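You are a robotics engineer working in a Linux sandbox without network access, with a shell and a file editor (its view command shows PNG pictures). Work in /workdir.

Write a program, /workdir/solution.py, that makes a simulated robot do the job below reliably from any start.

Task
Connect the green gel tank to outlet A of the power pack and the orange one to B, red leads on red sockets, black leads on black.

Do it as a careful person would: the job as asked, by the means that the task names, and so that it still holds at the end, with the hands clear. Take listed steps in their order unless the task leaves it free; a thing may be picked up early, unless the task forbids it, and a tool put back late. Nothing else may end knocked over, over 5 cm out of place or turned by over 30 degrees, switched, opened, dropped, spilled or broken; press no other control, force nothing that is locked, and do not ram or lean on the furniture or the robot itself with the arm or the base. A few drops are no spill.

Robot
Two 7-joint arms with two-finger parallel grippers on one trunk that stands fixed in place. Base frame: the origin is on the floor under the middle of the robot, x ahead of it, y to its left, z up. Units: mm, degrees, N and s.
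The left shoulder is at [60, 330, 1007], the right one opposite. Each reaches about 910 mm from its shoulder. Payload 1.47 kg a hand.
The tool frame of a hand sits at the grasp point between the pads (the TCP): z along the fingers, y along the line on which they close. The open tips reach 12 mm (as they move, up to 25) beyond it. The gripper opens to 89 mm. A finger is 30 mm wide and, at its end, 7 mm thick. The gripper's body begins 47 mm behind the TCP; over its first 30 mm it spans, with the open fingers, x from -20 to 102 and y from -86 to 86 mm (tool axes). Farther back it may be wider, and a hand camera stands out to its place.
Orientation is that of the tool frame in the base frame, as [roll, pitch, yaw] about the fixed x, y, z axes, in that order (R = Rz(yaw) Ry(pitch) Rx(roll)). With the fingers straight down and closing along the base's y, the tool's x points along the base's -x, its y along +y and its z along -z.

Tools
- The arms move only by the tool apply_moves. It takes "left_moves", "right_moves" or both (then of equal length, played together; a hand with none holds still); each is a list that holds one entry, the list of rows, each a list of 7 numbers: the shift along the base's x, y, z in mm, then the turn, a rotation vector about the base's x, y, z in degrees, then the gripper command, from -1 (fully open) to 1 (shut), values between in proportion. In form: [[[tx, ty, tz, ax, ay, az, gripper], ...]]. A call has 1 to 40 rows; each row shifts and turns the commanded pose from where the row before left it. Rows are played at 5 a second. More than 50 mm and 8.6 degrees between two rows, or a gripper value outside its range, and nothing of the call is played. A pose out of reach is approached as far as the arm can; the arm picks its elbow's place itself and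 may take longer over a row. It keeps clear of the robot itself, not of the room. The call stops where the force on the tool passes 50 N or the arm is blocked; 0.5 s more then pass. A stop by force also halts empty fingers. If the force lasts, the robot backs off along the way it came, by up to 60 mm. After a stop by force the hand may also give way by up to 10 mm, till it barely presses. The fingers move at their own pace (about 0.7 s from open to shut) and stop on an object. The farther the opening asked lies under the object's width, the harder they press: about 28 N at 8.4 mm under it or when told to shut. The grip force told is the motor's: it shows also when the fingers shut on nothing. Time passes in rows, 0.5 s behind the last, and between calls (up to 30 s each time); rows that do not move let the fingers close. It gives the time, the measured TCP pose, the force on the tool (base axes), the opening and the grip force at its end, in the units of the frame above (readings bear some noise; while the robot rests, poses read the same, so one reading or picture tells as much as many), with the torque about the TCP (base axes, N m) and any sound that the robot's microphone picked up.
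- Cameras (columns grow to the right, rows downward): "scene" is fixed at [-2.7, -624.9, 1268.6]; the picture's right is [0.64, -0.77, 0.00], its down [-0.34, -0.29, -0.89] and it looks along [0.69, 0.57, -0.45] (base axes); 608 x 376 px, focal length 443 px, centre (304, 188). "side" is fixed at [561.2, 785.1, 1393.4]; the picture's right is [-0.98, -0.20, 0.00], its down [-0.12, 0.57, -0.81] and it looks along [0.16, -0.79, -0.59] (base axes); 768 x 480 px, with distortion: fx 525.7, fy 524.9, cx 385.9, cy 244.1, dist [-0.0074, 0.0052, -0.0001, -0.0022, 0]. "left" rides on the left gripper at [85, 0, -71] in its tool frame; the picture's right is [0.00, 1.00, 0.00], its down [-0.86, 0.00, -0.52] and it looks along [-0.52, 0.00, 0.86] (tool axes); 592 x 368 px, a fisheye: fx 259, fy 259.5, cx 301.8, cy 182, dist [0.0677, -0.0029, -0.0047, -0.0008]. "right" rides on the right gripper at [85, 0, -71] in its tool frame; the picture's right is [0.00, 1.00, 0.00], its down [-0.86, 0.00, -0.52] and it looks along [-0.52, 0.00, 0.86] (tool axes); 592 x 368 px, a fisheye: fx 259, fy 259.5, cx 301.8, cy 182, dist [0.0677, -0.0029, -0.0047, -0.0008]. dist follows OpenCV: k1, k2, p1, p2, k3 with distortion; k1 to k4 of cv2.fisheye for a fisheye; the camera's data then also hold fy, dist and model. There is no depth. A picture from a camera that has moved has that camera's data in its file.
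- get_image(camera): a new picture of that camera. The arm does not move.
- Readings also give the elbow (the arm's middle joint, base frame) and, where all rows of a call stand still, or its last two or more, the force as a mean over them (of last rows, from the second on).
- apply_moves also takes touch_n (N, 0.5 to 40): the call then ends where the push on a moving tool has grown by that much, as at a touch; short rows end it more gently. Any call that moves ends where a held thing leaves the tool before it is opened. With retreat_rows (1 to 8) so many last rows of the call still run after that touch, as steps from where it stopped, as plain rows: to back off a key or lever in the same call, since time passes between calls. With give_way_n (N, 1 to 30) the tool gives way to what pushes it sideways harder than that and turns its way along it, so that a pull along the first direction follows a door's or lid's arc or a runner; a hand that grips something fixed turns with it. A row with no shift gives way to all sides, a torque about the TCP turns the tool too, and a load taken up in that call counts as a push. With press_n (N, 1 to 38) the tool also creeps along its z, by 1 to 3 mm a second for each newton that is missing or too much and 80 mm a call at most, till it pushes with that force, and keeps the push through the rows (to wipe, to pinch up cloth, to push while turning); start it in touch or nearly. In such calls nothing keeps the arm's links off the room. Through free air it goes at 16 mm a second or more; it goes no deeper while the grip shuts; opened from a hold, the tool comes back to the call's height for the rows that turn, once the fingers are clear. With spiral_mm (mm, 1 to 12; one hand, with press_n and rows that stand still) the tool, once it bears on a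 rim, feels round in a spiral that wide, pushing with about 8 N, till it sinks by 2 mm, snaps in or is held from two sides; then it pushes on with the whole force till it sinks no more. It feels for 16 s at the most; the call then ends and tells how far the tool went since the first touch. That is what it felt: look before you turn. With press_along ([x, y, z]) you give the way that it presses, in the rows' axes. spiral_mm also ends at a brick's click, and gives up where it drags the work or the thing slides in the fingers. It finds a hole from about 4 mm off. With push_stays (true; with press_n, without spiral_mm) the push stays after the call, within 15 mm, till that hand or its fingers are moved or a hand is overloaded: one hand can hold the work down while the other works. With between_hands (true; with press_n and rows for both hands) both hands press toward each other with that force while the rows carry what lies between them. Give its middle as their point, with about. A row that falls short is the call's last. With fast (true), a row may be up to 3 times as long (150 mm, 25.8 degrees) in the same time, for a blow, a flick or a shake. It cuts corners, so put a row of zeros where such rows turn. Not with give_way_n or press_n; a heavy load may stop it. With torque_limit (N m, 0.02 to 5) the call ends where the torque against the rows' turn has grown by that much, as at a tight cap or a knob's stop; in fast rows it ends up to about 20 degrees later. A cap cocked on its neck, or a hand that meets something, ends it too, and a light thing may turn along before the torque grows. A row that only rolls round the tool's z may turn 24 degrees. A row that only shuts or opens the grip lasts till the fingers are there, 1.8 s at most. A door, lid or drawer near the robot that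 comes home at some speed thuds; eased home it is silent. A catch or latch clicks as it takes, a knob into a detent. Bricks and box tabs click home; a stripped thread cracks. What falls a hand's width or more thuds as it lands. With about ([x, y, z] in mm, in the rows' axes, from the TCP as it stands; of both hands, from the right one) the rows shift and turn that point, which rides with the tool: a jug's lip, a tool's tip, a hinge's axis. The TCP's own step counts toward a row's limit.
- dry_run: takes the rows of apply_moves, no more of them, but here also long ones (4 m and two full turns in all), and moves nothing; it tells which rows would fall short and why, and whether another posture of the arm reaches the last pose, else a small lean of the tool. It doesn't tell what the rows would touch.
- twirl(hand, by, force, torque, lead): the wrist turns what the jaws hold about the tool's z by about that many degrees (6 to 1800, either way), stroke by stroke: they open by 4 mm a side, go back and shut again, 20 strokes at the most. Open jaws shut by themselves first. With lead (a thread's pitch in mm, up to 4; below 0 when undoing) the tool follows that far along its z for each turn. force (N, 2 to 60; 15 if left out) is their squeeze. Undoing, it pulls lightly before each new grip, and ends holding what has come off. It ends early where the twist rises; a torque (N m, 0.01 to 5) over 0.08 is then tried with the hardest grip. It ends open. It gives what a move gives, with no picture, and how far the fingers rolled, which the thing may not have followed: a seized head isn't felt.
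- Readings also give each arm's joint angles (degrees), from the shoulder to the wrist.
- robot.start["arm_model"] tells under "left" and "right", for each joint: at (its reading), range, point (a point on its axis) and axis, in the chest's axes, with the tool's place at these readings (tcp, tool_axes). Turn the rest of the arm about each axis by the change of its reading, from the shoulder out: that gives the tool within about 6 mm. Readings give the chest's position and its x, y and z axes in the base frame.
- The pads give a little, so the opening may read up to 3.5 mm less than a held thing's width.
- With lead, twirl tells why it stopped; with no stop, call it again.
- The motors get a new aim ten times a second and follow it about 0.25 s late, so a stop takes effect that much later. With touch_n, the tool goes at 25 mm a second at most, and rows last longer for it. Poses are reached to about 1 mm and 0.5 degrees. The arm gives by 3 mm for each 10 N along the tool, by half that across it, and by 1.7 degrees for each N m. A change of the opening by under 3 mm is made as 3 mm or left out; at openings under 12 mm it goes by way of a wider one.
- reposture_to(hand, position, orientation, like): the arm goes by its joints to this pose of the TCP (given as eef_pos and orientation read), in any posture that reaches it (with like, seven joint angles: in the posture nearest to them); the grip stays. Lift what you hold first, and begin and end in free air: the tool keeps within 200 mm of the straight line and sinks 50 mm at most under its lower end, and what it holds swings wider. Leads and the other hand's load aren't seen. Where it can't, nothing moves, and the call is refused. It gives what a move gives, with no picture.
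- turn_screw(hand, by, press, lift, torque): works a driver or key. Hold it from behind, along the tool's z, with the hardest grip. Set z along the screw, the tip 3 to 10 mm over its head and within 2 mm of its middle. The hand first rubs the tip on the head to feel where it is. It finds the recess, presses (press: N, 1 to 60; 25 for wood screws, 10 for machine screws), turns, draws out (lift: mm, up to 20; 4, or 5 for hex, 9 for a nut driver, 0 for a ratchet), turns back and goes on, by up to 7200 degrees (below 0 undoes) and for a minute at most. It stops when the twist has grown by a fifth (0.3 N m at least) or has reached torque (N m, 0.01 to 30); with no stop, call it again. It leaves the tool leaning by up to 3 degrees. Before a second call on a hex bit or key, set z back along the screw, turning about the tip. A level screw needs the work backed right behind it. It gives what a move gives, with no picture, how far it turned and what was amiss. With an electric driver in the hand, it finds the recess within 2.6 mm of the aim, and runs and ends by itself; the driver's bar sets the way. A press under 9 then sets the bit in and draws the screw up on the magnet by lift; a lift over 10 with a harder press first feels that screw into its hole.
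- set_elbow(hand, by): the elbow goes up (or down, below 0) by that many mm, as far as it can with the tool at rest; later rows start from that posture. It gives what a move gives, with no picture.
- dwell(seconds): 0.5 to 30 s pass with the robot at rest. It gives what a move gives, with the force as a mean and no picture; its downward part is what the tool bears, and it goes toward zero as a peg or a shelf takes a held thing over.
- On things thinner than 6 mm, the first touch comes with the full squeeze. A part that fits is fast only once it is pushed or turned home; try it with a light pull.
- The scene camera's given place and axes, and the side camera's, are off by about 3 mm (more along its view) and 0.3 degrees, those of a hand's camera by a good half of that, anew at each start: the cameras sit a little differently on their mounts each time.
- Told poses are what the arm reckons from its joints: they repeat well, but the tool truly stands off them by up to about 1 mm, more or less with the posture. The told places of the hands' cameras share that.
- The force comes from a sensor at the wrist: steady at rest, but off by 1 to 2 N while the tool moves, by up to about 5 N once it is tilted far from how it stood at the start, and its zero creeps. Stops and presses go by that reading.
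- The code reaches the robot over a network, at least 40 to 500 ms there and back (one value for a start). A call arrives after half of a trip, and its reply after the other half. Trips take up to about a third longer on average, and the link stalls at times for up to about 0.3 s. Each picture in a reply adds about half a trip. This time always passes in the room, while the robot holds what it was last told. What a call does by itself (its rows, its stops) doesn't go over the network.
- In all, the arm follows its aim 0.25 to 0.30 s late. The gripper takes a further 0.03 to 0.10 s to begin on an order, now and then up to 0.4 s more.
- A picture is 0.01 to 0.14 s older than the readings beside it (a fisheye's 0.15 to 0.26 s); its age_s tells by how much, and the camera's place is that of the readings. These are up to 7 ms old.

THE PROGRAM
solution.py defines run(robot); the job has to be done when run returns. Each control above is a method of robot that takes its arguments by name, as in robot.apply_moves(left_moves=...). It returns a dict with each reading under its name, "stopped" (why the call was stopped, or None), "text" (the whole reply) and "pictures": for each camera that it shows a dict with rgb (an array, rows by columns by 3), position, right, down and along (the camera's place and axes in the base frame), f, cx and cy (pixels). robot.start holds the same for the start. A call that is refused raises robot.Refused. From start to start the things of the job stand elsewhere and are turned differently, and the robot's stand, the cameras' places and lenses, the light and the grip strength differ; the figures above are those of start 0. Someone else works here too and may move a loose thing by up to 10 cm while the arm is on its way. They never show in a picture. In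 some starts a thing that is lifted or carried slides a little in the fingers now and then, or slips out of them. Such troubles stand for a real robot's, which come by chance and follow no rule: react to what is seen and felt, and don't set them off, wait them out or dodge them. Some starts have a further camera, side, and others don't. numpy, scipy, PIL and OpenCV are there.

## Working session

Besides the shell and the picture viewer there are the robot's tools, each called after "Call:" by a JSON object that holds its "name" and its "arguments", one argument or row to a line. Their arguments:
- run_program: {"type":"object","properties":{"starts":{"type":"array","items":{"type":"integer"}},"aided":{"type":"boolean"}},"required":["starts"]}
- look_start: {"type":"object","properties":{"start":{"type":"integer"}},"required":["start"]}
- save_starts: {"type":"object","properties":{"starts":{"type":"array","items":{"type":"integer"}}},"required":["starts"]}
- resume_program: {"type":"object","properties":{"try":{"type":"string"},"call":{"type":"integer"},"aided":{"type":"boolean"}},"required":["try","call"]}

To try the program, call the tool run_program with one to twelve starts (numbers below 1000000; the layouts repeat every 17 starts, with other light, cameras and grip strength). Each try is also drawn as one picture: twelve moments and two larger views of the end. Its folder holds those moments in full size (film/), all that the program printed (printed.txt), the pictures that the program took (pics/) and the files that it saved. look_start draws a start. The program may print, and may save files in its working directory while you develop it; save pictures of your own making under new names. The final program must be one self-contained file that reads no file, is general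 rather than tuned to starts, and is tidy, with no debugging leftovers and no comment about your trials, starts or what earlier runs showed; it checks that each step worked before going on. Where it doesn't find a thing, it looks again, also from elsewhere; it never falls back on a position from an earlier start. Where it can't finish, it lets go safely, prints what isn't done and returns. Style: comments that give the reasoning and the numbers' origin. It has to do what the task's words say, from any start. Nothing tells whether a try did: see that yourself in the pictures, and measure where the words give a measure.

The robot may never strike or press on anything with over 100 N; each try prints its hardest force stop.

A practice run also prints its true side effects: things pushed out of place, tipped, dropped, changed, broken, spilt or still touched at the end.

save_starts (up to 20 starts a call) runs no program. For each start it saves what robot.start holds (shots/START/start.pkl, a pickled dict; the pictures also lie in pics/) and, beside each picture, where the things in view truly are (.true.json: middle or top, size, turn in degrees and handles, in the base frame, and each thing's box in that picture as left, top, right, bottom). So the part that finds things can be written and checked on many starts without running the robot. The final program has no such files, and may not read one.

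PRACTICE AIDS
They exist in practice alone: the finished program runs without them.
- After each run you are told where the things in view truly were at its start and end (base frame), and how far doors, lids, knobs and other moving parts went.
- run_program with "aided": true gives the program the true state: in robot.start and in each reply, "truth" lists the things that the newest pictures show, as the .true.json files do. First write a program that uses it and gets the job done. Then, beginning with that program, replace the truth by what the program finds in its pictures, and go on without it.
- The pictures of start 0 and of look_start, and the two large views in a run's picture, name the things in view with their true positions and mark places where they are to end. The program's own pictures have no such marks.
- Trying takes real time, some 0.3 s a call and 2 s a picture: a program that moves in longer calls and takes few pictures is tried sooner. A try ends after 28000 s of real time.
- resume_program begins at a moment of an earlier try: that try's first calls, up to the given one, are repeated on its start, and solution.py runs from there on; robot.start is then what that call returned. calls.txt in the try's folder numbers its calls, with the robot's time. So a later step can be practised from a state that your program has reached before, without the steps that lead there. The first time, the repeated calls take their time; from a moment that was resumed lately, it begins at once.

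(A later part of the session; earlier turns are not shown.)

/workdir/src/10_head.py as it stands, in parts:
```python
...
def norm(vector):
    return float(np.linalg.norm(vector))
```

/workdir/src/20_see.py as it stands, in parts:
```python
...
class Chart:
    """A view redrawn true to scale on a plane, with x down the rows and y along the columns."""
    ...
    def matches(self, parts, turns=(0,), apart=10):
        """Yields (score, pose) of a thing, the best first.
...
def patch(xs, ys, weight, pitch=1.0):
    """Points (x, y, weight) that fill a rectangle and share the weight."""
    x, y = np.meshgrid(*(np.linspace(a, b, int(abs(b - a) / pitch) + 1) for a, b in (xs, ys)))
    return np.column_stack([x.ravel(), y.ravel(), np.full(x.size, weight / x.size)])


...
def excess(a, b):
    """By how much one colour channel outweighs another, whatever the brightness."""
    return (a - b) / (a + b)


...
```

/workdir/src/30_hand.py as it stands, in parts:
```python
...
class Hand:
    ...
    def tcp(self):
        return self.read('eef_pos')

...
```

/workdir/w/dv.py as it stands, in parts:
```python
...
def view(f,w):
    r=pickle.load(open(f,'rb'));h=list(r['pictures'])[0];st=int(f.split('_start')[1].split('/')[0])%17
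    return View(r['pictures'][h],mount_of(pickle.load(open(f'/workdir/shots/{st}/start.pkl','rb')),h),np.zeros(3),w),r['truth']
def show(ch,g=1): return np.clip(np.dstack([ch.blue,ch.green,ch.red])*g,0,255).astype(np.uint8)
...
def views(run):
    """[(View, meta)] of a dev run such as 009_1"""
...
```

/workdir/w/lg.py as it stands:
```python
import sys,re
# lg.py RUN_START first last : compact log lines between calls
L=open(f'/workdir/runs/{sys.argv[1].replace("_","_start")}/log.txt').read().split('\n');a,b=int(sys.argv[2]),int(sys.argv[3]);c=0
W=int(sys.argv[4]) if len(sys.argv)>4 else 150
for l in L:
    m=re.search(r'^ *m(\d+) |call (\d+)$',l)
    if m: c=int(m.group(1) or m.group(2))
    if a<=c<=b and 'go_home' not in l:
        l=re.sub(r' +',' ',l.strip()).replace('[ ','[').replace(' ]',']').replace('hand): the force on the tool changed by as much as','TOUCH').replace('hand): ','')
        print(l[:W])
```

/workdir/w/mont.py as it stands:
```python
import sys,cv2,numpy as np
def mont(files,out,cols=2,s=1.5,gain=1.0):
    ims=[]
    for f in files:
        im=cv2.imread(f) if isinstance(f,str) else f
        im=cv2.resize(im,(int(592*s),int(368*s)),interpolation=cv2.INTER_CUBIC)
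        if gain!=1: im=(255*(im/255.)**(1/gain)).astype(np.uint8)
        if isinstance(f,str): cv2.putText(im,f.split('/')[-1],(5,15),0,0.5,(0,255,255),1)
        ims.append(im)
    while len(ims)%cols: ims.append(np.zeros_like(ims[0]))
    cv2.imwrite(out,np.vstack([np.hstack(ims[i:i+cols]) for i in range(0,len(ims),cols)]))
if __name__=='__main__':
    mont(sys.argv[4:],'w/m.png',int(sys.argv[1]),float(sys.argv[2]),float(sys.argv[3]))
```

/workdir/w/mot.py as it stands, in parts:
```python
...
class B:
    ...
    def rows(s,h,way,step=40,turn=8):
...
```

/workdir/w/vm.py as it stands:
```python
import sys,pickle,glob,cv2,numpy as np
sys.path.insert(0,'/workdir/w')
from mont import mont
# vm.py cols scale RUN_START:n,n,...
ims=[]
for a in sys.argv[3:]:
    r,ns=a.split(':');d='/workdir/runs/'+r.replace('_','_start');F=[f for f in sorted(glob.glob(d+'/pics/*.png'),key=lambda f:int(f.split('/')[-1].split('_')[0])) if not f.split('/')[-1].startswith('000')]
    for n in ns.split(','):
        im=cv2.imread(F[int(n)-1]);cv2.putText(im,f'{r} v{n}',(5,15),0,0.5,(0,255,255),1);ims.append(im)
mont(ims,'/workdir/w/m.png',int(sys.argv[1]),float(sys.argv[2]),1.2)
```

View /workdir/runs/011_start12/film.png

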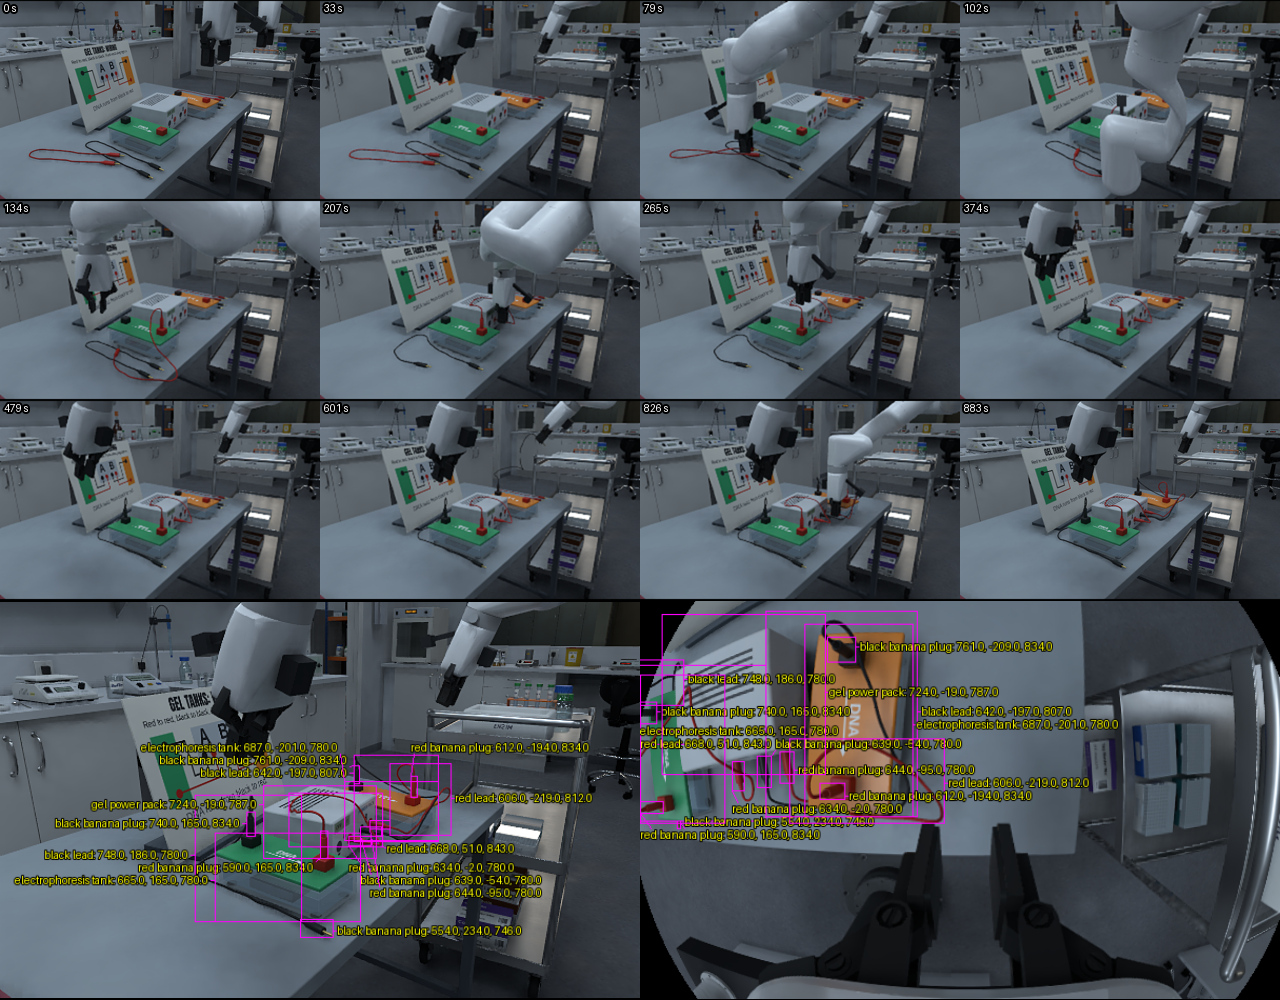

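View /workdir/runs/011_start13/film.png

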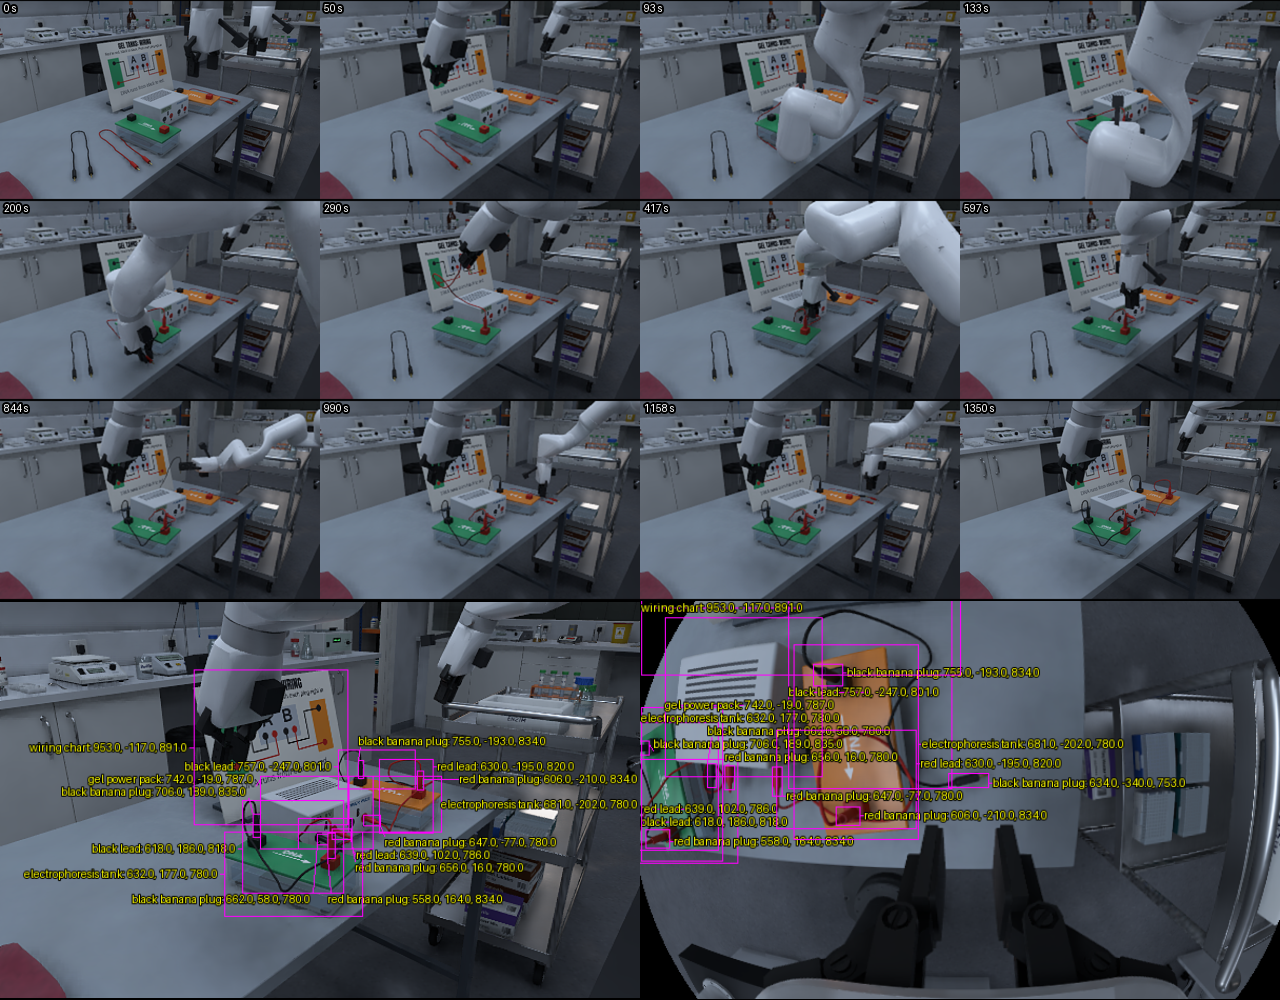

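```bash
cd /workdir && grep -n "^ *v[0-9]* \|^ *> connect\|!!" runs/011_start13/log.txt | awk '{ if ($2 ~ /^v/) printf "%s ", $2; else print substr($0,1,110) }' | cut -c1-200; python3 w/lg.py 011_13 76 92 170 | grep -v find_;  python3 w/lg.py 011_13 120 175 150 | grep -v find_
```

```text
5:v1 left (r [557 256 746] -103 90) (r [567 300 746] -103 90) (b [645 402 746] -120 90) (b [668 441 746] -120 
6:v2 right (b [ 662 -314 746] -88 90) (b [ 663 -359 746] -88 90) (r [ 569 -358 746] -96 90) (r [ 564 -403 746]
48:v3 left (r [557 256 746] -103 90) (r [567 300 746] -103 90) (b [645 402 746] -120 90) (b [668 441 746] -120
52:v4 right (b [ 662 -314 746] -88 90) (b [ 663 -359 746] -88 90) (r [ 569 -358 746] -96 90) (r [ 564 -403 746
58:v5 left (r [557 256 746] -103 90) (r [567 300 746] -103 90) (b [645 402 746] -120 90) (b [668 441 746] -120
59:v6 right (b [ 662 -314 746] -88 90) (b [ 663 -359 746] -88 90) (r [ 569 -358 746] -96 90) (r [ 564 -403 746
v7 v8 115: > connect left (green red False) call 24
v9 v10 v11 v12 v13 178: > connect left (green red True) call 60
v14 v15 v16 197:    !! close_look Trouble('the plug is not where it was seen') at 65 
v17 v18 v19 v20 v21 v22 248:   !! carry_to_pack Trouble('the lead caught on something or slipped') at 88 
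v23 v24 v25 v26 v27 v28 v29 v30 v31 v32 v33 374:   !! enter Trouble('the pin met no face beside the socket') at 163 
v34 384:   !! enter Trouble('the pin met no face beside the socket') at 168 
v35 v36 v37 v38 v39 v40 v41 486: > connect left (green black False) call 235
v42 v43 498:    !! close_look Trouble('the plug is not where it was seen') at 238 
v44 v45 v46 v47 v48 563: > connect left (green black True) call 275
v49 v50 v51 v52 v53 v54 v55 648: > connect right (orange black False) call 325
v56 v57 v58 v59 v60 712: > connect right (orange black True) call 362
v61 v62 v63 v64 742:   !! pick_up Trouble('the plug sits badly in the fingers') at 376 
v65 v66 v67 v68 v69 786:   !! pick_up Trouble('the plug sits badly in the fingers') at 398 
v70 v71 v72 v73 v74 830:   !! pick_up Trouble('the plug sits badly in the fingers') at 420 
v75 v76 v77 v78 v79 874:   !! pick_up Trouble('the plug sits badly in the fingers') at 442 
v80 v81 v82 v83 v84 918:   !! pick_up Trouble('the plug sits badly in the fingers') at 464 
v85 v86 v87 v88 v89 962:   !! pick_up Trouble('the plug sits badly in the fingers') at 486 
v90 977: > connect right (orange red False) call 494
v91 v92 v93 v94 v95 1039: > connect right (orange red True) call 529
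v96 v97 v98 v99 v100 v101 
m76 l t187 3 [531.3 258.1 856.6] F [0.5 0.3 -0.5] w 21.4 J [-17 11 26 125 -6 46 0]
v21 left (r [555 250 746] -102 90) (r [566 161 834] -145 1) (b [645 402 746] -120 90) (b [668 441 746] -120 90)
= nearest_point ([603.7 183.7 978.2] [555.7 251.4 746.3]) ([611.5 241.1 928.7] [555.5 251.6 746.3]) -> ([555.5 251.6 745.7] 0.22)
< close_look ([555.5 251.6 746.3] -12.72 red 0.98 0.00)
> grasp left ([555.5 251.6 746.3] -12.72 red 0.98 0.00) call 77
m78 l t189 4 [568.3 275.9 840.1] F [1.1 -0.1 0.1] w 21.4 J [-25 22 27 114 8 50 -17]
m79 l t193 13 [564.3 260.5 781.2] F [0.9 0.1 0.1] w 21.4 J [-24 28 28 117 5 41 -15]
m80 l t196 11 [563.8 256.5 768.6] F [1.3 0. 0.1] w 21.4 J [-22 30 27 117 4 39 -14] TOUCH
m81 l t197 2 [563.5 256.2 771.7] F [1. 0. 0.1] w 21.4 J [-23 29 27 117 4 39 -14]
m82 l t198 1 [564.4 257. 771.8] F [1.1 0.1 0.1] w 15.6 J [-23 30 27 117 4 39 -14]
m83 l t200 5 [563.4 256.3 767.7] F [0.9 0. 0.3] w 15.2 J [-22 30 27 117 4 39 -15] TOUCH
m84 l t201 1 [563.5 256.4 767.8] F [1.2 -0.1 0.1] w 11.7 J [-22 30 27 117 4 39 -15]
m85 l t203 6 [566.4 268.1 811.9] F [3.7 -0.9 -1.4] w 11.7 J [-25 25 28 116 6 45 -16]
v22 left (r [558 263 789] -102 90) (r [563 162 834] -141 1) (b [645 402 746] -120 90) (b [668 441 746] -120 90)
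held truth centre in tool [-6.9 1.4 23.9] tilt 90
< grasp True
> carry_to_pack left (green red True) call 86
m87 l t208 14 [758.5 283.1 909.5] F [-1.5 -0.3 -3.2] w 11.7 J [2 29 1 106 -18 6 19]
m88 l t212 39 [757.9 283.4 997.6] F [0.1 0.3 -1.1] w 11.7 J [-1 21 5 102 -14 17 15] TOUCH
!! carry_to_pack Trouble('the lead caught on something or slipped') at 88
> recover left call 88
> put_down left call 88
> free_spot left call 88
m89 l t215 7 [609.1 302.1 1020.5] F [0.4 0.2 -0.6] w 11.7 J [-6 0 9 115 -1 46 4]
v23 left (r [611 302 996] -19 71) (r [559 164 834] -136 0) (b [645 402 746] -120 90) (b [668 441 746] -120 90)
held truth centre in tool [-7.1 1.3 23.5] tilt 71
< free_spot [573.4 370.2 740.3]
m91 l t218 11 [573.6 369.8 815.7] F [0.1 0. -0.2] w 11.7 J [-10 20 6 118 -3 42 -32]
m92 l t221 12 [574.9 370. 776.1] F [0.8 -0.2 1.3] w 11.7 J [-10 25 5 118 -3 37 -32] TOUCH
m122 l t312 2 [575.6 8.7 931.4] F [0.5 0. -0.7] w 12.1 J [11 31 27 84 -15 68 -140]
m123 l t318 13 [575.5 8.9 804.8] F [0.3 0.3 -0.2] w 12.1 J [12 40 25 92 -20 52 -137]
m124 l t320 5 [595.9 8.3 805.1] F [0.4 0.3 -0.3] w 12.1 J [12 43 24 86 -20 55 -138]
v31 left (r [602 8 785] 101 79) (r [558 164 834] -136 0) (b [645 402 746] -120 90) (b [662 -314 746] -88 90) (b [663 -359 746] -88 90) (r [569 -358 74
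held truth centre in tool [-6. -0. 20.5] tilt 79
< approach (v31 [653.4 7. 780.7])
> enter left v31 [653.4 7. 780.7] [1. -0. 0.] call 125
m126 l t322 3 [609.1 13.3 804.] F [0.4 0.3 -0.1] w 12.1 J [13 45 24 83 -20 57 -140]
m127 l t325 15 [618.4 13.1 802.6] F [0.2 0.2 -0.3] w 12.1 J [13 46 24 80 -20 57 -140] TOUCH
m128 l t327 5 [609.7 7.5 804.7] F [0.5 0.1 -0.1] w 12.1 J [13 45 24 82 -20 57 -139]
m129 l t328 2 [612.9 7.4 804.7] F [0.5 0.5 -0.4] w 12.1 J [13 46 24 81 -20 57 -139]
m130 l t329 2 [615.2 7.9 803.6] F [0.4 -0.1 -0.4] w 12.1 J [13 46 24 81 -20 57 -140]
m131 l t331 6 [619.5 7.8 803.7] F [0.4 0. -0.3] w 12.1 J [13 47 24 79 -20 58 -140] TOUCH
m132 l t333 3 [621.4 7.8 805.] F [-4.7 0.7 1.5] w 12.1 J [13 47 24 79 -20 58 -140]
m133 l t334 3 [621.5 8. 805.] F [-8.2 0.3 -0.1] w 12.1 J [13 47 24 78 -20 58 -140]
m134 l t351 10 [627.5 8.8 804.5] F [-1.2 -4.9 -7.9] w 12.1 J [10 48 26 79 -18 56 -143] spiral_mm
m135 l t353 3 [627.3 7.5 804.4] F [-7.4 1.5 0.9] w 12.1 J [13 49 24 76 -21 59 -140]
< enter ([652.5 7.1 781.3] [0.4 -0.1 -0.4 0. 0.1 -0.])
> hold_pack right call 135
m136 r t357 14 [745.2 -25.2 892.7] F [-0.6 0.1 0.] w 0.0 J [20 42 1 82 46 29 -70]
m137 r t360 14 [745.5 -25.3 862.4] F [-0.8 0.5 0.5] w 0.0 J [19 44 3 82 48 27 -73] TOUCH
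m138 r t362 3 [744.1 -25.3 862.5] F [4.9 0. 11.6] w 0.0 J [19 44 3 83 48 26 -73]
m139 r t363 3 [744.2 -25.1 862.6] F [7.7 0.5 23.4] w 0.0 J [19 44 3 83 47 27 -72]
m140 r t366 10 [744.2 -25.1 862.6] F [7.8 0.2 23.3] w 0.0 J [19 44 3 83 47 27 -72] push_stays
> push_home left [652.5 7.1 781.3] [1. -0. 0.] [0.4 -0.1 -0.4 0. 0.1 -0.] call 140
m141 l t367 3 [627.4 7.1 804.5] F [-10. 3.1 3.3] w 12.1 O [8.6 0.7 22.4] [744.2 -25.1 862.6] J [13 49 24 76 -21 60 -140]
m142 l t369 3 [627.4 7.2 804.5] F [-7.5 0.6 -0.3] w 12.1 O [8.2 0.6 22.9] [744.2 -25.1 862.6] J [13 49 24 76 -21 60 -140]
m143 l t370 3 [627.3 7.5 804.3] F [-12.4 0.7 0.] w 12.1 O [8.6 0.5 23.] [744.2 -25.1 862.6] J [13 49 24 76 -21 59 -141]
m144 l t372 3 [627.4 7.1 804.3] F [-16.2 1.1 1.3] w 12.1 O [8.8 0.8 22.8] [744.2 -25.1 862.6] J [13 49 24 76 -20 59 -140]
m145 l t373 3 [627.5 7.4 804.2] F [-17.3 -0.8 -1.7] w 12.1 O [8.4 0.8 22.8] [744.2 -25.1 862.6] J [13 49 24 76 -21 59 -140]
m146 l t375 3 [627.7 7.3 804.4] F [-24. 1.9 0.7] w 12.1 O [8.8 1. 22.6] [744.1 -25.1 862.6] J [13 49 24 76 -21 60 -141]
m147 l t376 3 [627.6 7. 804.2] F [-28.8 1. -0.2] w 12.1 O [8.9 0.9 22.6] [744.1 -25.1 862.6] J [13 49 24 76 -21 59 -140]
m148 l t378 3 [627.7 7.1 804.2] F [-31.8 0.7 0.6] w 12.1 O [9.5 1. 22.4] [744.1 -25.1 862.6] J [13 49 24 76 -21 59 -140]
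m149 l t379 3 [628. 7.2 804.] F [-35.4 0.3 -0.5] w 12.1 O [9.7 1.1 22.1] [744.1 -25.1 862.6] J [13 49 24 76 -21 59 -140]
m150 l t381 3 [632.8 9.6 803.8] F [-29.6 0.6 -4.] w 12.1 O [9.3 1. 22.3] [744.3 -25.1 862.6] J [13 49 24 76 -21 59 -141]
m151 l t382 3 [641.1 12. 803.1] F [-30.9 1.2 -2.5] w 12.1 O [10.8 1.7 20.3] [744.3 -25. 862.6] J [13 51 24 73 -21 60 -141]
m152 l t384 5 [641.2 12.3 802.9] F [1.1 -2.3 -2.5] w 11.7 O [9.2 1. 22.8] [744.1 -25. 862.6] J [13 50 24 74 -21 59 -141]
m153 l t386 3 [641.3 12.2 803.] F [3.2 -2. -3.7] w 11.7 O [8.6 0.6 23.4] [744.1 -25. 862.6] J [13 51 24 73 -21 60 -142]
< push_home False
> release_pack right call 153
m154 r t388 7 [745.2 -24.3 862.6] F [-0.6 0.1 0.1] w 0.0 J [19 44 3 82 47 27 -72]
m155 r t389 3 [745.3 -24.2 862.5] F [-0.4 0.5 -0.1] w 0.0 J [19 44 3 83 47 26 -72]
m156 r t394 17 [606.5 -339.7 1020.6] F [-0.8 0.1 -0.1] w 21.8 J [15 -1 -16 116 0 45 -1]
m157 l t397 13 [592.8 13.4 803.5] F [0.6 0.4 -0.3] w 11.7 J [11 42 25 88 -20 54 -138]
m158 l t398 2 [593.3 8.4 803.4] F [0.4 0.5 -0.3] w 11.7 J [12 43 25 87 -21 55 -137]
v32 left (r [594 8 784] 100 82) (r [558 164 834] -136 0) (b [645 402 746] -120 90) (b [662 -314 746] -88 90) (b [663 -359 746] -88 90) (r [569 -358 74
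held truth centre in tool [-0.7 -0.2 19.5] tilt 82
m160 l t400 3 [598.1 12.1 811.1] F [0.4 0.2 -0.4] w 11.7 J [11 43 25 86 -21 56 -139]
v33 left (r [599 12 792] 100 82) (r [558 164 834] -136 0) (b [645 402 746] -120 90) (b [662 -314 746] -88 90) (b [663 -359 746] -88 90) (r [569 -358 7
held truth centre in tool [-0.7 -0.2 19.4] tilt 82
> enter left v33 [652.6 12.1 789.] [1. -0. 0.] call 161
m162 l t403 4 [613.2 18.7 811.6] F [0.6 0.5 -0.2] w 11.7 J [11 44 25 83 -21 57 -140]
m163 l t407 15 [635.9 19. 811.6] F [0.3 0.3 0.1] w 11.7 J [12 49 24 75 -21 60 -141]
!! enter Trouble('the pin met no face beside the socket') at 163
m164 l t410 11 [597.7 19.9 811.9] F [0.7 0.2 -0.3] w 11.7 J [10 42 26 88 -21 55 -139]
m165 l t411 3 [597.7 13. 811.9] F [0.5 0.2 -0.5] w 11.7 J [11 43 26 86 -20 56 -139]
v34 left (r [599 12 793] 100 81) (r [558 164 834] -136 0) (b [645 402 746] -120 90) (b [662 -314 746] -88 90) (b [663 -359 746] -88 90) (r [569 -358 7
held truth centre in tool [-1.3 -1.1 19.1] tilt 81
> enter left v34 [652.6 12.3 788.9] [1. -0. 0.] call 166
m167 l t413 3 [612.6 18.6 811.5] F [0.5 0.3 -0.2] w 11.7 J [11 44 25 83 -21 57 -140]
m168 l t417 15 [633.7 19.2 810.7] F [0.5 0.3 -0.3] w 11.7 J [12 48 24 76 -21 60 -141]
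!! enter Trouble('the pin met no face beside the socket') at 168
m169 l t420 11 [597.4 19.2 811.2] F [0.7 0.6 -0.1] w 11.7 J [10 42 26 88 -21 55 -139]
> recover left call 169
> put_down left call 169
> free_spot left call 169
m170 l t428 34 [608.7 300.2 1021.4] F [0.6 0.3 -0.5] w 12.1 J [-6 -1 9 116 -2 45 5]
v35 left (r [614 299 1002] -58 62) (r [558 164 834] -136 0) (b [645 402 746] -120 90) (b [668 441 746] -120 90)
held truth centre in tool [-1.6 2.1 19.7] tilt 62
< free_spot [592.8 355.4 740.3]
m172 l t432 11 [592.9 354.6 814.3] F [0.8 0.6 -0.4] w 11.7 J [-9 24 6 113 -4 44 -30]
m173 l t435 11 [593.2 356.1 767.] F [0.7 0.8 0.3] w 11.7 J [-9 29 6 114 -4 37 -30] TOUCH
m174 l t436 1 [593.2 356. 766.9] F [0.5 0.7 0.1] w 22.2 J [-9 29 6 114 -4 37 -30]
m175 l t437 1 [593.2 356.1 767.] F [0.6 0.7 0.] w 22.2 J [-9 29 6 114 -4 37 -30]
```

```bash
cd /workdir && python3 w/vm.py 3 0.75 011_13:9,13,14,22,23,24,31,60,61,63,64,66
```

```text
(no output)
```

View /workdir/w/m.png

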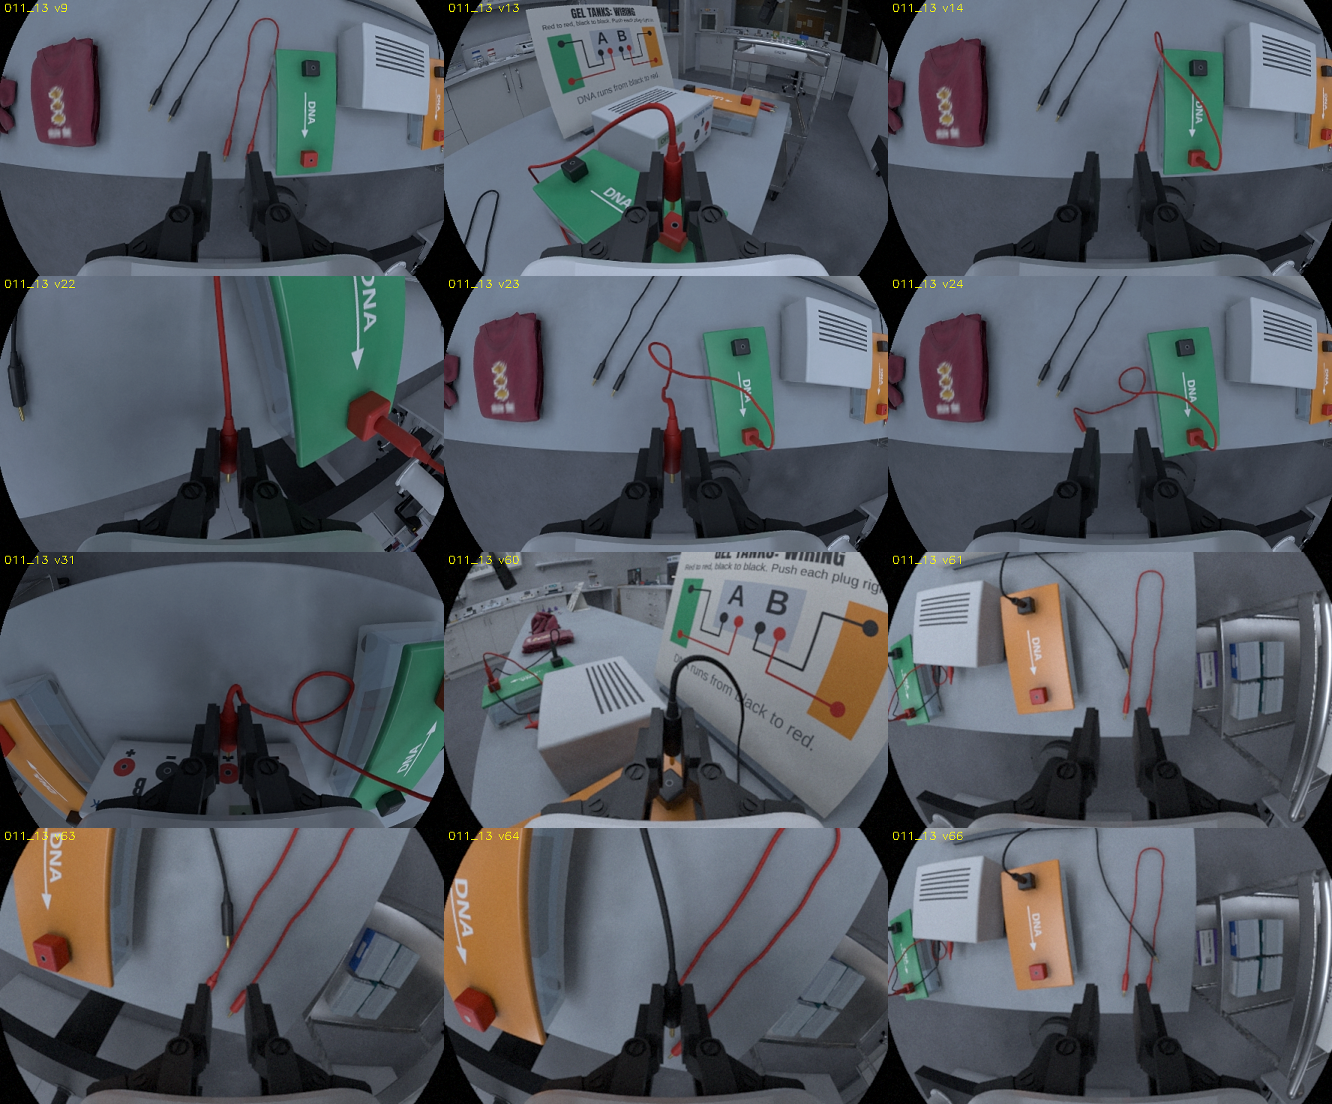

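```bash
cd /workdir
for r in 0 1 2 10 12 13; do echo == $r; awk '/> connect/{c=$4 $5 $6} /held truth/{t=$NF; z=$(NF-2)} /> enter/{printf "%s tilt %s z %s", c, t, z} /spiral_mm/{printf " spiral"} /< push_home/{print " ->", $3} /!! enter/{print " ENTERFAIL"}' runs/011_start$r/log.txt | tr '\n' ';' | sed 's/green/g/g;s/orange/o/g;s/black/b/g;s/red/r/g;s/False)/T/g;s/True)/P/g;s/(//g;s/\]//g;s/ -> True//g'; echo; done
grep -n "!!" -B6 runs/011_start0/log.txt runs/011_start1/log.txt runs/011_start2/log.txt | grep -v " m[0-9]" | sed 's/runs.011_start//;s/.log.txt//' | cut -c1-230
```

```text
== 0
gbT tilt 0 z 18.7;gbP tilt 88 z 19.2;grT tilt 0 z 18.2 spiral;grP tilt 91 z 19.1;obT tilt 1 z 19.7;obP tilt 90 z 19.1;orT tilt 0 z 19.9;orP tilt 90 z 19.3;
== 1
grT tilt 1 z 20.9;grP tilt 92 z 19.4;gbT tilt 1 z 18.2;gbP tilt 90 z 20.3;obT tilt 1 z 20.6;obP tilt 92 z 19.8;orT tilt 2 z 18.6;orP tilt 90 z 19.8;
== 2
grT tilt 0 z 18.8 spiral;grP tilt 85 z 18.4;gbT tilt 13 z 14.7 spiral -> False;gbT tilt 10 z 16.4 ENTERFAIL;gbT tilt 10 z 16.1 ENTERFAIL;gbT tilt 2 z 17.9;gbP tilt 90 z ;obT tilt 0 z 21.9;obP tilt 94 z 20.9;orT tilt 3 z 18.8;orP tilt 90 z 20.1;
== 10
grT tilt 0 z 20.4;grP tilt 90 z 19.9;obT tilt 1 z 20.5;obP tilt 93 z 19.6;orT tilt 0 z 20.1;orP tilt 92 z 18.2;
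== 12
grT tilt 1 z 18.6;grP tilt 90 z 21.1;gbT tilt 0 z 18.4;obT tilt 1 z 19.8;obP tilt 94 z 19.2;orT tilt 1 z 19.1;orP tilt 92 z 19.5;
== 13
grT tilt 1 z 19.1;grP tilt 79 z 20.5 spiral -> False;grP tilt 82 z 19.4 ENTERFAIL;grP tilt 81 z 19.1 ENTERFAIL;grP tilt 85 z 18.6;gbT tilt 0 z 19.7;gbP tilt 90 z 19.5;obT tilt 0 z 20.5;orT tilt 0 z 19.6;orP tilt 90 z 19.8;
0-201-    v17 left (r [556 250 746] -91 90) (r [557 296 746] -93 90) (b [631 285 791] -101 90) (b [745 155 834] -144 0)
0-202-      held truth centre in tool [-8.6 -0. 22.8] tilt 90
0-203-    = find_tip v17 [-35.5  0.  23.1] 9 -> (-0.00 [-52.3 -5.8 23.1])
0-204-   < grasp False
0:205:   !! pick_up Trouble('the plug sits badly in the fingers') at 71 
--
0-678-    = find_plugs v59 [ 669.1 -338.1 746.2] (260 330) -> (([ 561.3 -484.6 746.2] 62.88 red 0.98 0.00) ([ 773.1 -148.8 746.2] -134.42 black 0.53 0.05) ([ 602.7 -112.3 746.2] 173.72 red 0.42 0.08))
0-679-   < spot_plug ([ 602.7 -112.3 746.2] 173.72 red 0.42 0.08)
0-680-   > close_look right ([ 602.7 -112.3 746.2] 173.72 red 0.42 0.08) call 343
0-682-    v60 right (r [630  5 780] 93 90) (r [595 159 834] 150 0) (b [627 47 780] 93 90) (b [745 155 834] -142 0) (b [ 737 -202 834] -37 0) (b [632 -47 780] -87 90) (r [ 587 -199 834] 32 0)
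0-683-    = find_plugs v60 [ 602.7 -112.3 746.2] (130 130) -> ()
0:684:    !! close_look Trouble('the plug is not where it was seen') at 345 
--
1-296-  > withdraw left (green red True) call 112
1:299:   !! withdraw Trouble('a pose is out of reach') at 114 
--
1-531-    v40 right (b [ 751 -317 834] -58 0) (b [ 593 -464 746] 90 90) (r [ 692 -522 746] 132 90) (r [ 727 -542 746] 155 90)
1-532-    = find_plugs v40 [ 595. -462.2 746.9] (130 130) -> (([ 592.9 -464.6 746.9] -1.39 black 0.99 0.00))
1-534-    v41 right (r [ 637 -103 780] 89 90) (b [638 -61 780] -91 90) (b [ 751 -317 834] -58 0) (b [ 593 -464 746] 90 90) (r [ 692 -522 746] 132 90) (r [ 727 -542 746] 155 90)
1-535-    = find_plugs v41 [ 592.9 -464.6 746.9] (130 130) -> (([ 592.9 -462.5 746.9] 0.52 black 1.05 0.00))
1-536-    = nearest_point ([ 653.3 -521.1 966.7] [ 592.9 -464.6 746.9]) ([ 652. -465.4 927.1] [ 592.9 -462.5 746.9]) -> ([ 590.4 -462.4 738.5] 0.44)
1:537:    !! close_look Trouble('two views of the plug do not agree') at 250 
--
2-207-    v17 left (r [596 155 834] -156 0) (r [619 320 791] -99 90) (b [580 358 747] 62 84) (b [611 393 748] 49 79)
2-208-      held truth centre in tool [-8.9 -0.2 22.9] tilt 90
2-209-    = find_tip v17 [-35.5  0.  23.4] 9 -> (0.20 [-37.4 -0.1 23.4])
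2-210-   < grasp False
2:211:   !! pick_up Trouble('the plug sits badly in the fingers') at 77 
--
2-337-    v30 left (r [595 155 834] -156 0) (r [640 11 780] 91 90) (b [641 304 798] 111 66) (b [659 311 751] 42 71)
2-338-      held truth centre in tool [-10.2  1.4 23.5] tilt 66
2-339-    = find_tip v30 [-35.5  0.  20.9] 9 -> (0.00 [-43.2  0.1 21. ])
2-340-   < grasp False
2:341:   !! pick_up Trouble('the plug sits badly in the fingers') at 153 
--
2-424-    held truth centre in tool [ 6.4 0.7 16.4] tilt 10
2-425-  = find_tip v37 [-31.2 -0.  19.7] 6 -> (-0.00 [-31.2  0.1 19.7])
2-426-  = find_hole v37 [746.7 158.5 824.7] [-0. -0. -1.] -> (0.52 [746.7 159.3 824.7] black)
2-427-  > enter left v37 [746.7 159.3 824.7] [-0. -0. -1.] call 204
2:430:   !! enter Trouble('the pin met no face beside the socket') at 206 
--
2-434-    held truth centre in tool [ 6.6 1. 16.1] tilt 10
2-435-  = find_tip v38 [-31.2 -0.  19.7] 6 -> (-0.00 [-34.6 -7.9 19.7])
2-436-  = find_hole v38 [746.7 159.3 824.7] [-0. -0. -1.] -> (0.54 [747. 159.3 824.7] black)
2-437-  > enter left v38 [747. 159.3 824.7] [-0. -0. -1.] call 209
2:440:   !! enter Trouble('the pin met no face beside the socket') at 211 
```

```bash
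cd /workdir && python3 w/vm.py 4 0.56 011_2:9,14,17,19,25,27,29,30,32,34,39,42 011_0:9,14,17,19,59,61 011_12:9,14,20,27,28,30 011_1:39,41
```

```text
(no output)
```

View /workdir/w/m.png

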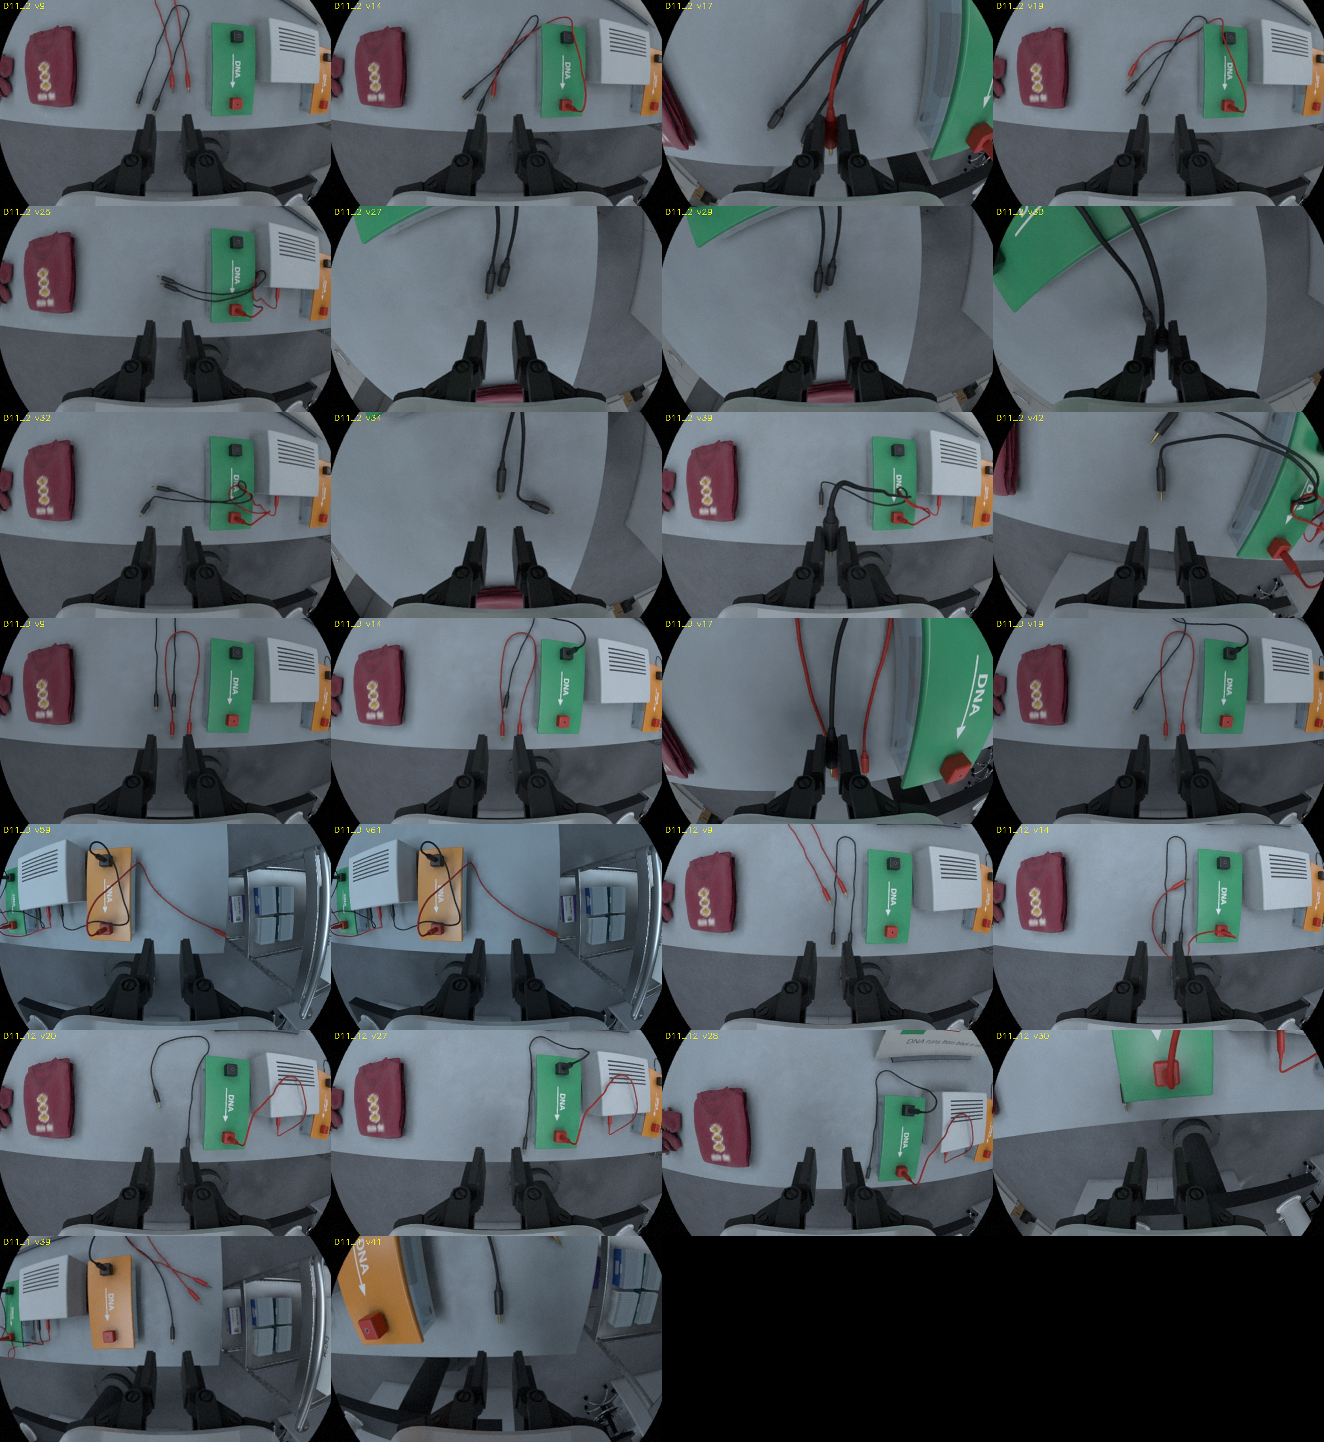

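```bash
cd /workdir
cp -r src w/src_011
cat > w/tip2.py <<'E'
import sys; sys.path.insert(0,'/workdir/w')
from dv import *
def ft(view,guess,within,layer):
    chart = Chart(view, view.tcp + view.tool @ guess, (within + 8, 7), 0.3, view.tool.T[:2])
    L={'rb':lambda c:excess(c.red,c.blue),'yb':lambda c:excess(np.minimum(c.red,c.green),c.blue),'gb':lambda c:excess(c.green,c.blue),'lg':lambda c:np.log(c.green)/2}[layer](chart)
    end = np.vstack([patch((0.3, 4), (-1, 1), 1, 0.5), patch((-4, -0.3), (-1, 1), -1, 0.5)])
    sides = [np.vstack([patch((2, 7), (-1, 1), 1, 0.5), patch((2, 7), ys, -1, 0.5)]) for ys in ((3, 4), (-4, -3))]
    for score, seen in chart.matches([(L, part) for part in (end, end, *sides)], apart=2):
        tip = view.tool.T @ (seen.at - view.tcp)
        if abs(tip[1]) < 2.5 and abs(tip[0] - guess[0]) < within or score < 0: return score, tip,chart
ims=[];rows=[]
for r in '011_0 011_1 011_2 011_10 011_12 011_13'.split():
    get,M=views(r)
    for m in M:
        if not 8.5<m['width']<15.5 or m['tip'] is None: continue
        v,_=get(m['n'])
        P=[t for t in m['truth'] if 'plug' in t['name']]
        t=min(P,key=lambda t:norm(t['centre']-v.tcp)); c=v.tool.T@(t['centre']-v.tcp)
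        if norm(c)>40: continue
        rel=t['tilt']-np.degrees(np.arccos(np.clip(v.tool[2,0],-1,1)))
        g=np.array([-35.5,0,m['tip'][2]])
        out=[ft(v,g,9,l) for l in ('rb','yb','gb')]
        kind='T' if v.tool[2,0]>.9 else 'P' if v.tool[0,0]<-.9 else 'H' if v.tcp[2]>900 else 'L'
        rows.append((r,m['n'],kind,rel,[o[0] for o in out],[o[1][0] for o in out]))
        if min(out[0][0],out[1][0])<.14 and kind!='H':
            im=cv2.resize(show(out[0][2],1.8)[::-1],None,fx=1.6,fy=1.6); cv2.putText(im,f"{r[4:]}v{m['n']}",(0,10),0,.35,(0,255,255),1);cv2.putText(im,f"{kind} {rel:.0f}",(0,22),0,.35,(0,255,255),1)
            for k,o in enumerate(out): cv2.putText(im,f"{o[0]:.2f} {o[1][0]:.0f}",(0,150+k*12),0,.35,(255,255,0),1)
            ims.append(im)
for k in 'LTP':
    R=[x for x in rows if x[2]==k and abs(x[3])<6]; S=np.array([x[4] for x in R]);print(k,len(R),np.percentile(S,[0,10,50],axis=0).round(2).T.tolist())
print([(x[0][4:],x[1],round(x[3]),np.round(x[4],2).tolist()) for x in rows if abs(x[3])>=6 and x[2]!='H'])
while len(ims)%16: ims.append(ims[0]*0)
cv2.imwrite('/workdir/w/m.png',np.vstack([np.hstack(ims[i:i+16]) for i in range(0,len(ims),16)]))
E
python3 w/tip2.py
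```

```text
L 58 [[-0.0, 0.18, 0.2], [0.13, 0.14, 0.15], [0.13, 0.14, 0.15]]
T 53 [[0.0, 0.12, 0.16], [0.11, 0.13, 0.19], [0.02, 0.13, 0.19]]
P 23 [[0.15, 0.19, 0.23], [0.15, 0.15, 0.18], [0.14, 0.15, 0.16]]
[('2', 22, -7, [0.18, 0.13, 0.13]), ('2', 30, -24, [0.0, 0.0, 0.0]), ('2', 35, -14, [0.12, 0.06, 0.06]), ('2', 36, 12, [0.08, 0.08, 0.05]), ('2', 37, 10, [-0.0, -0.0, 0.02]), ('2', 38, 10, [-0.0, -0.0, 0.01]), ('10', 17, -10, [0.19, 0.1, 0.1]), ('10', 22, -21, [-0.0, 0.01, 0.01]), ('10', 27, -14, [0.0, 0.04, 0.04]), ('13', 29, -10, [0.21, 0.12, 0.12]), ('13', 31, -11, [0.3, 0.16, 0.15]), ('13', 32, -8, [0.22, 0.15, 0.15]), ('13', 33, -8, [0.26, 0.16, 0.16]), ('13', 34, -9, [0.26, 0.16, 0.16])]
```

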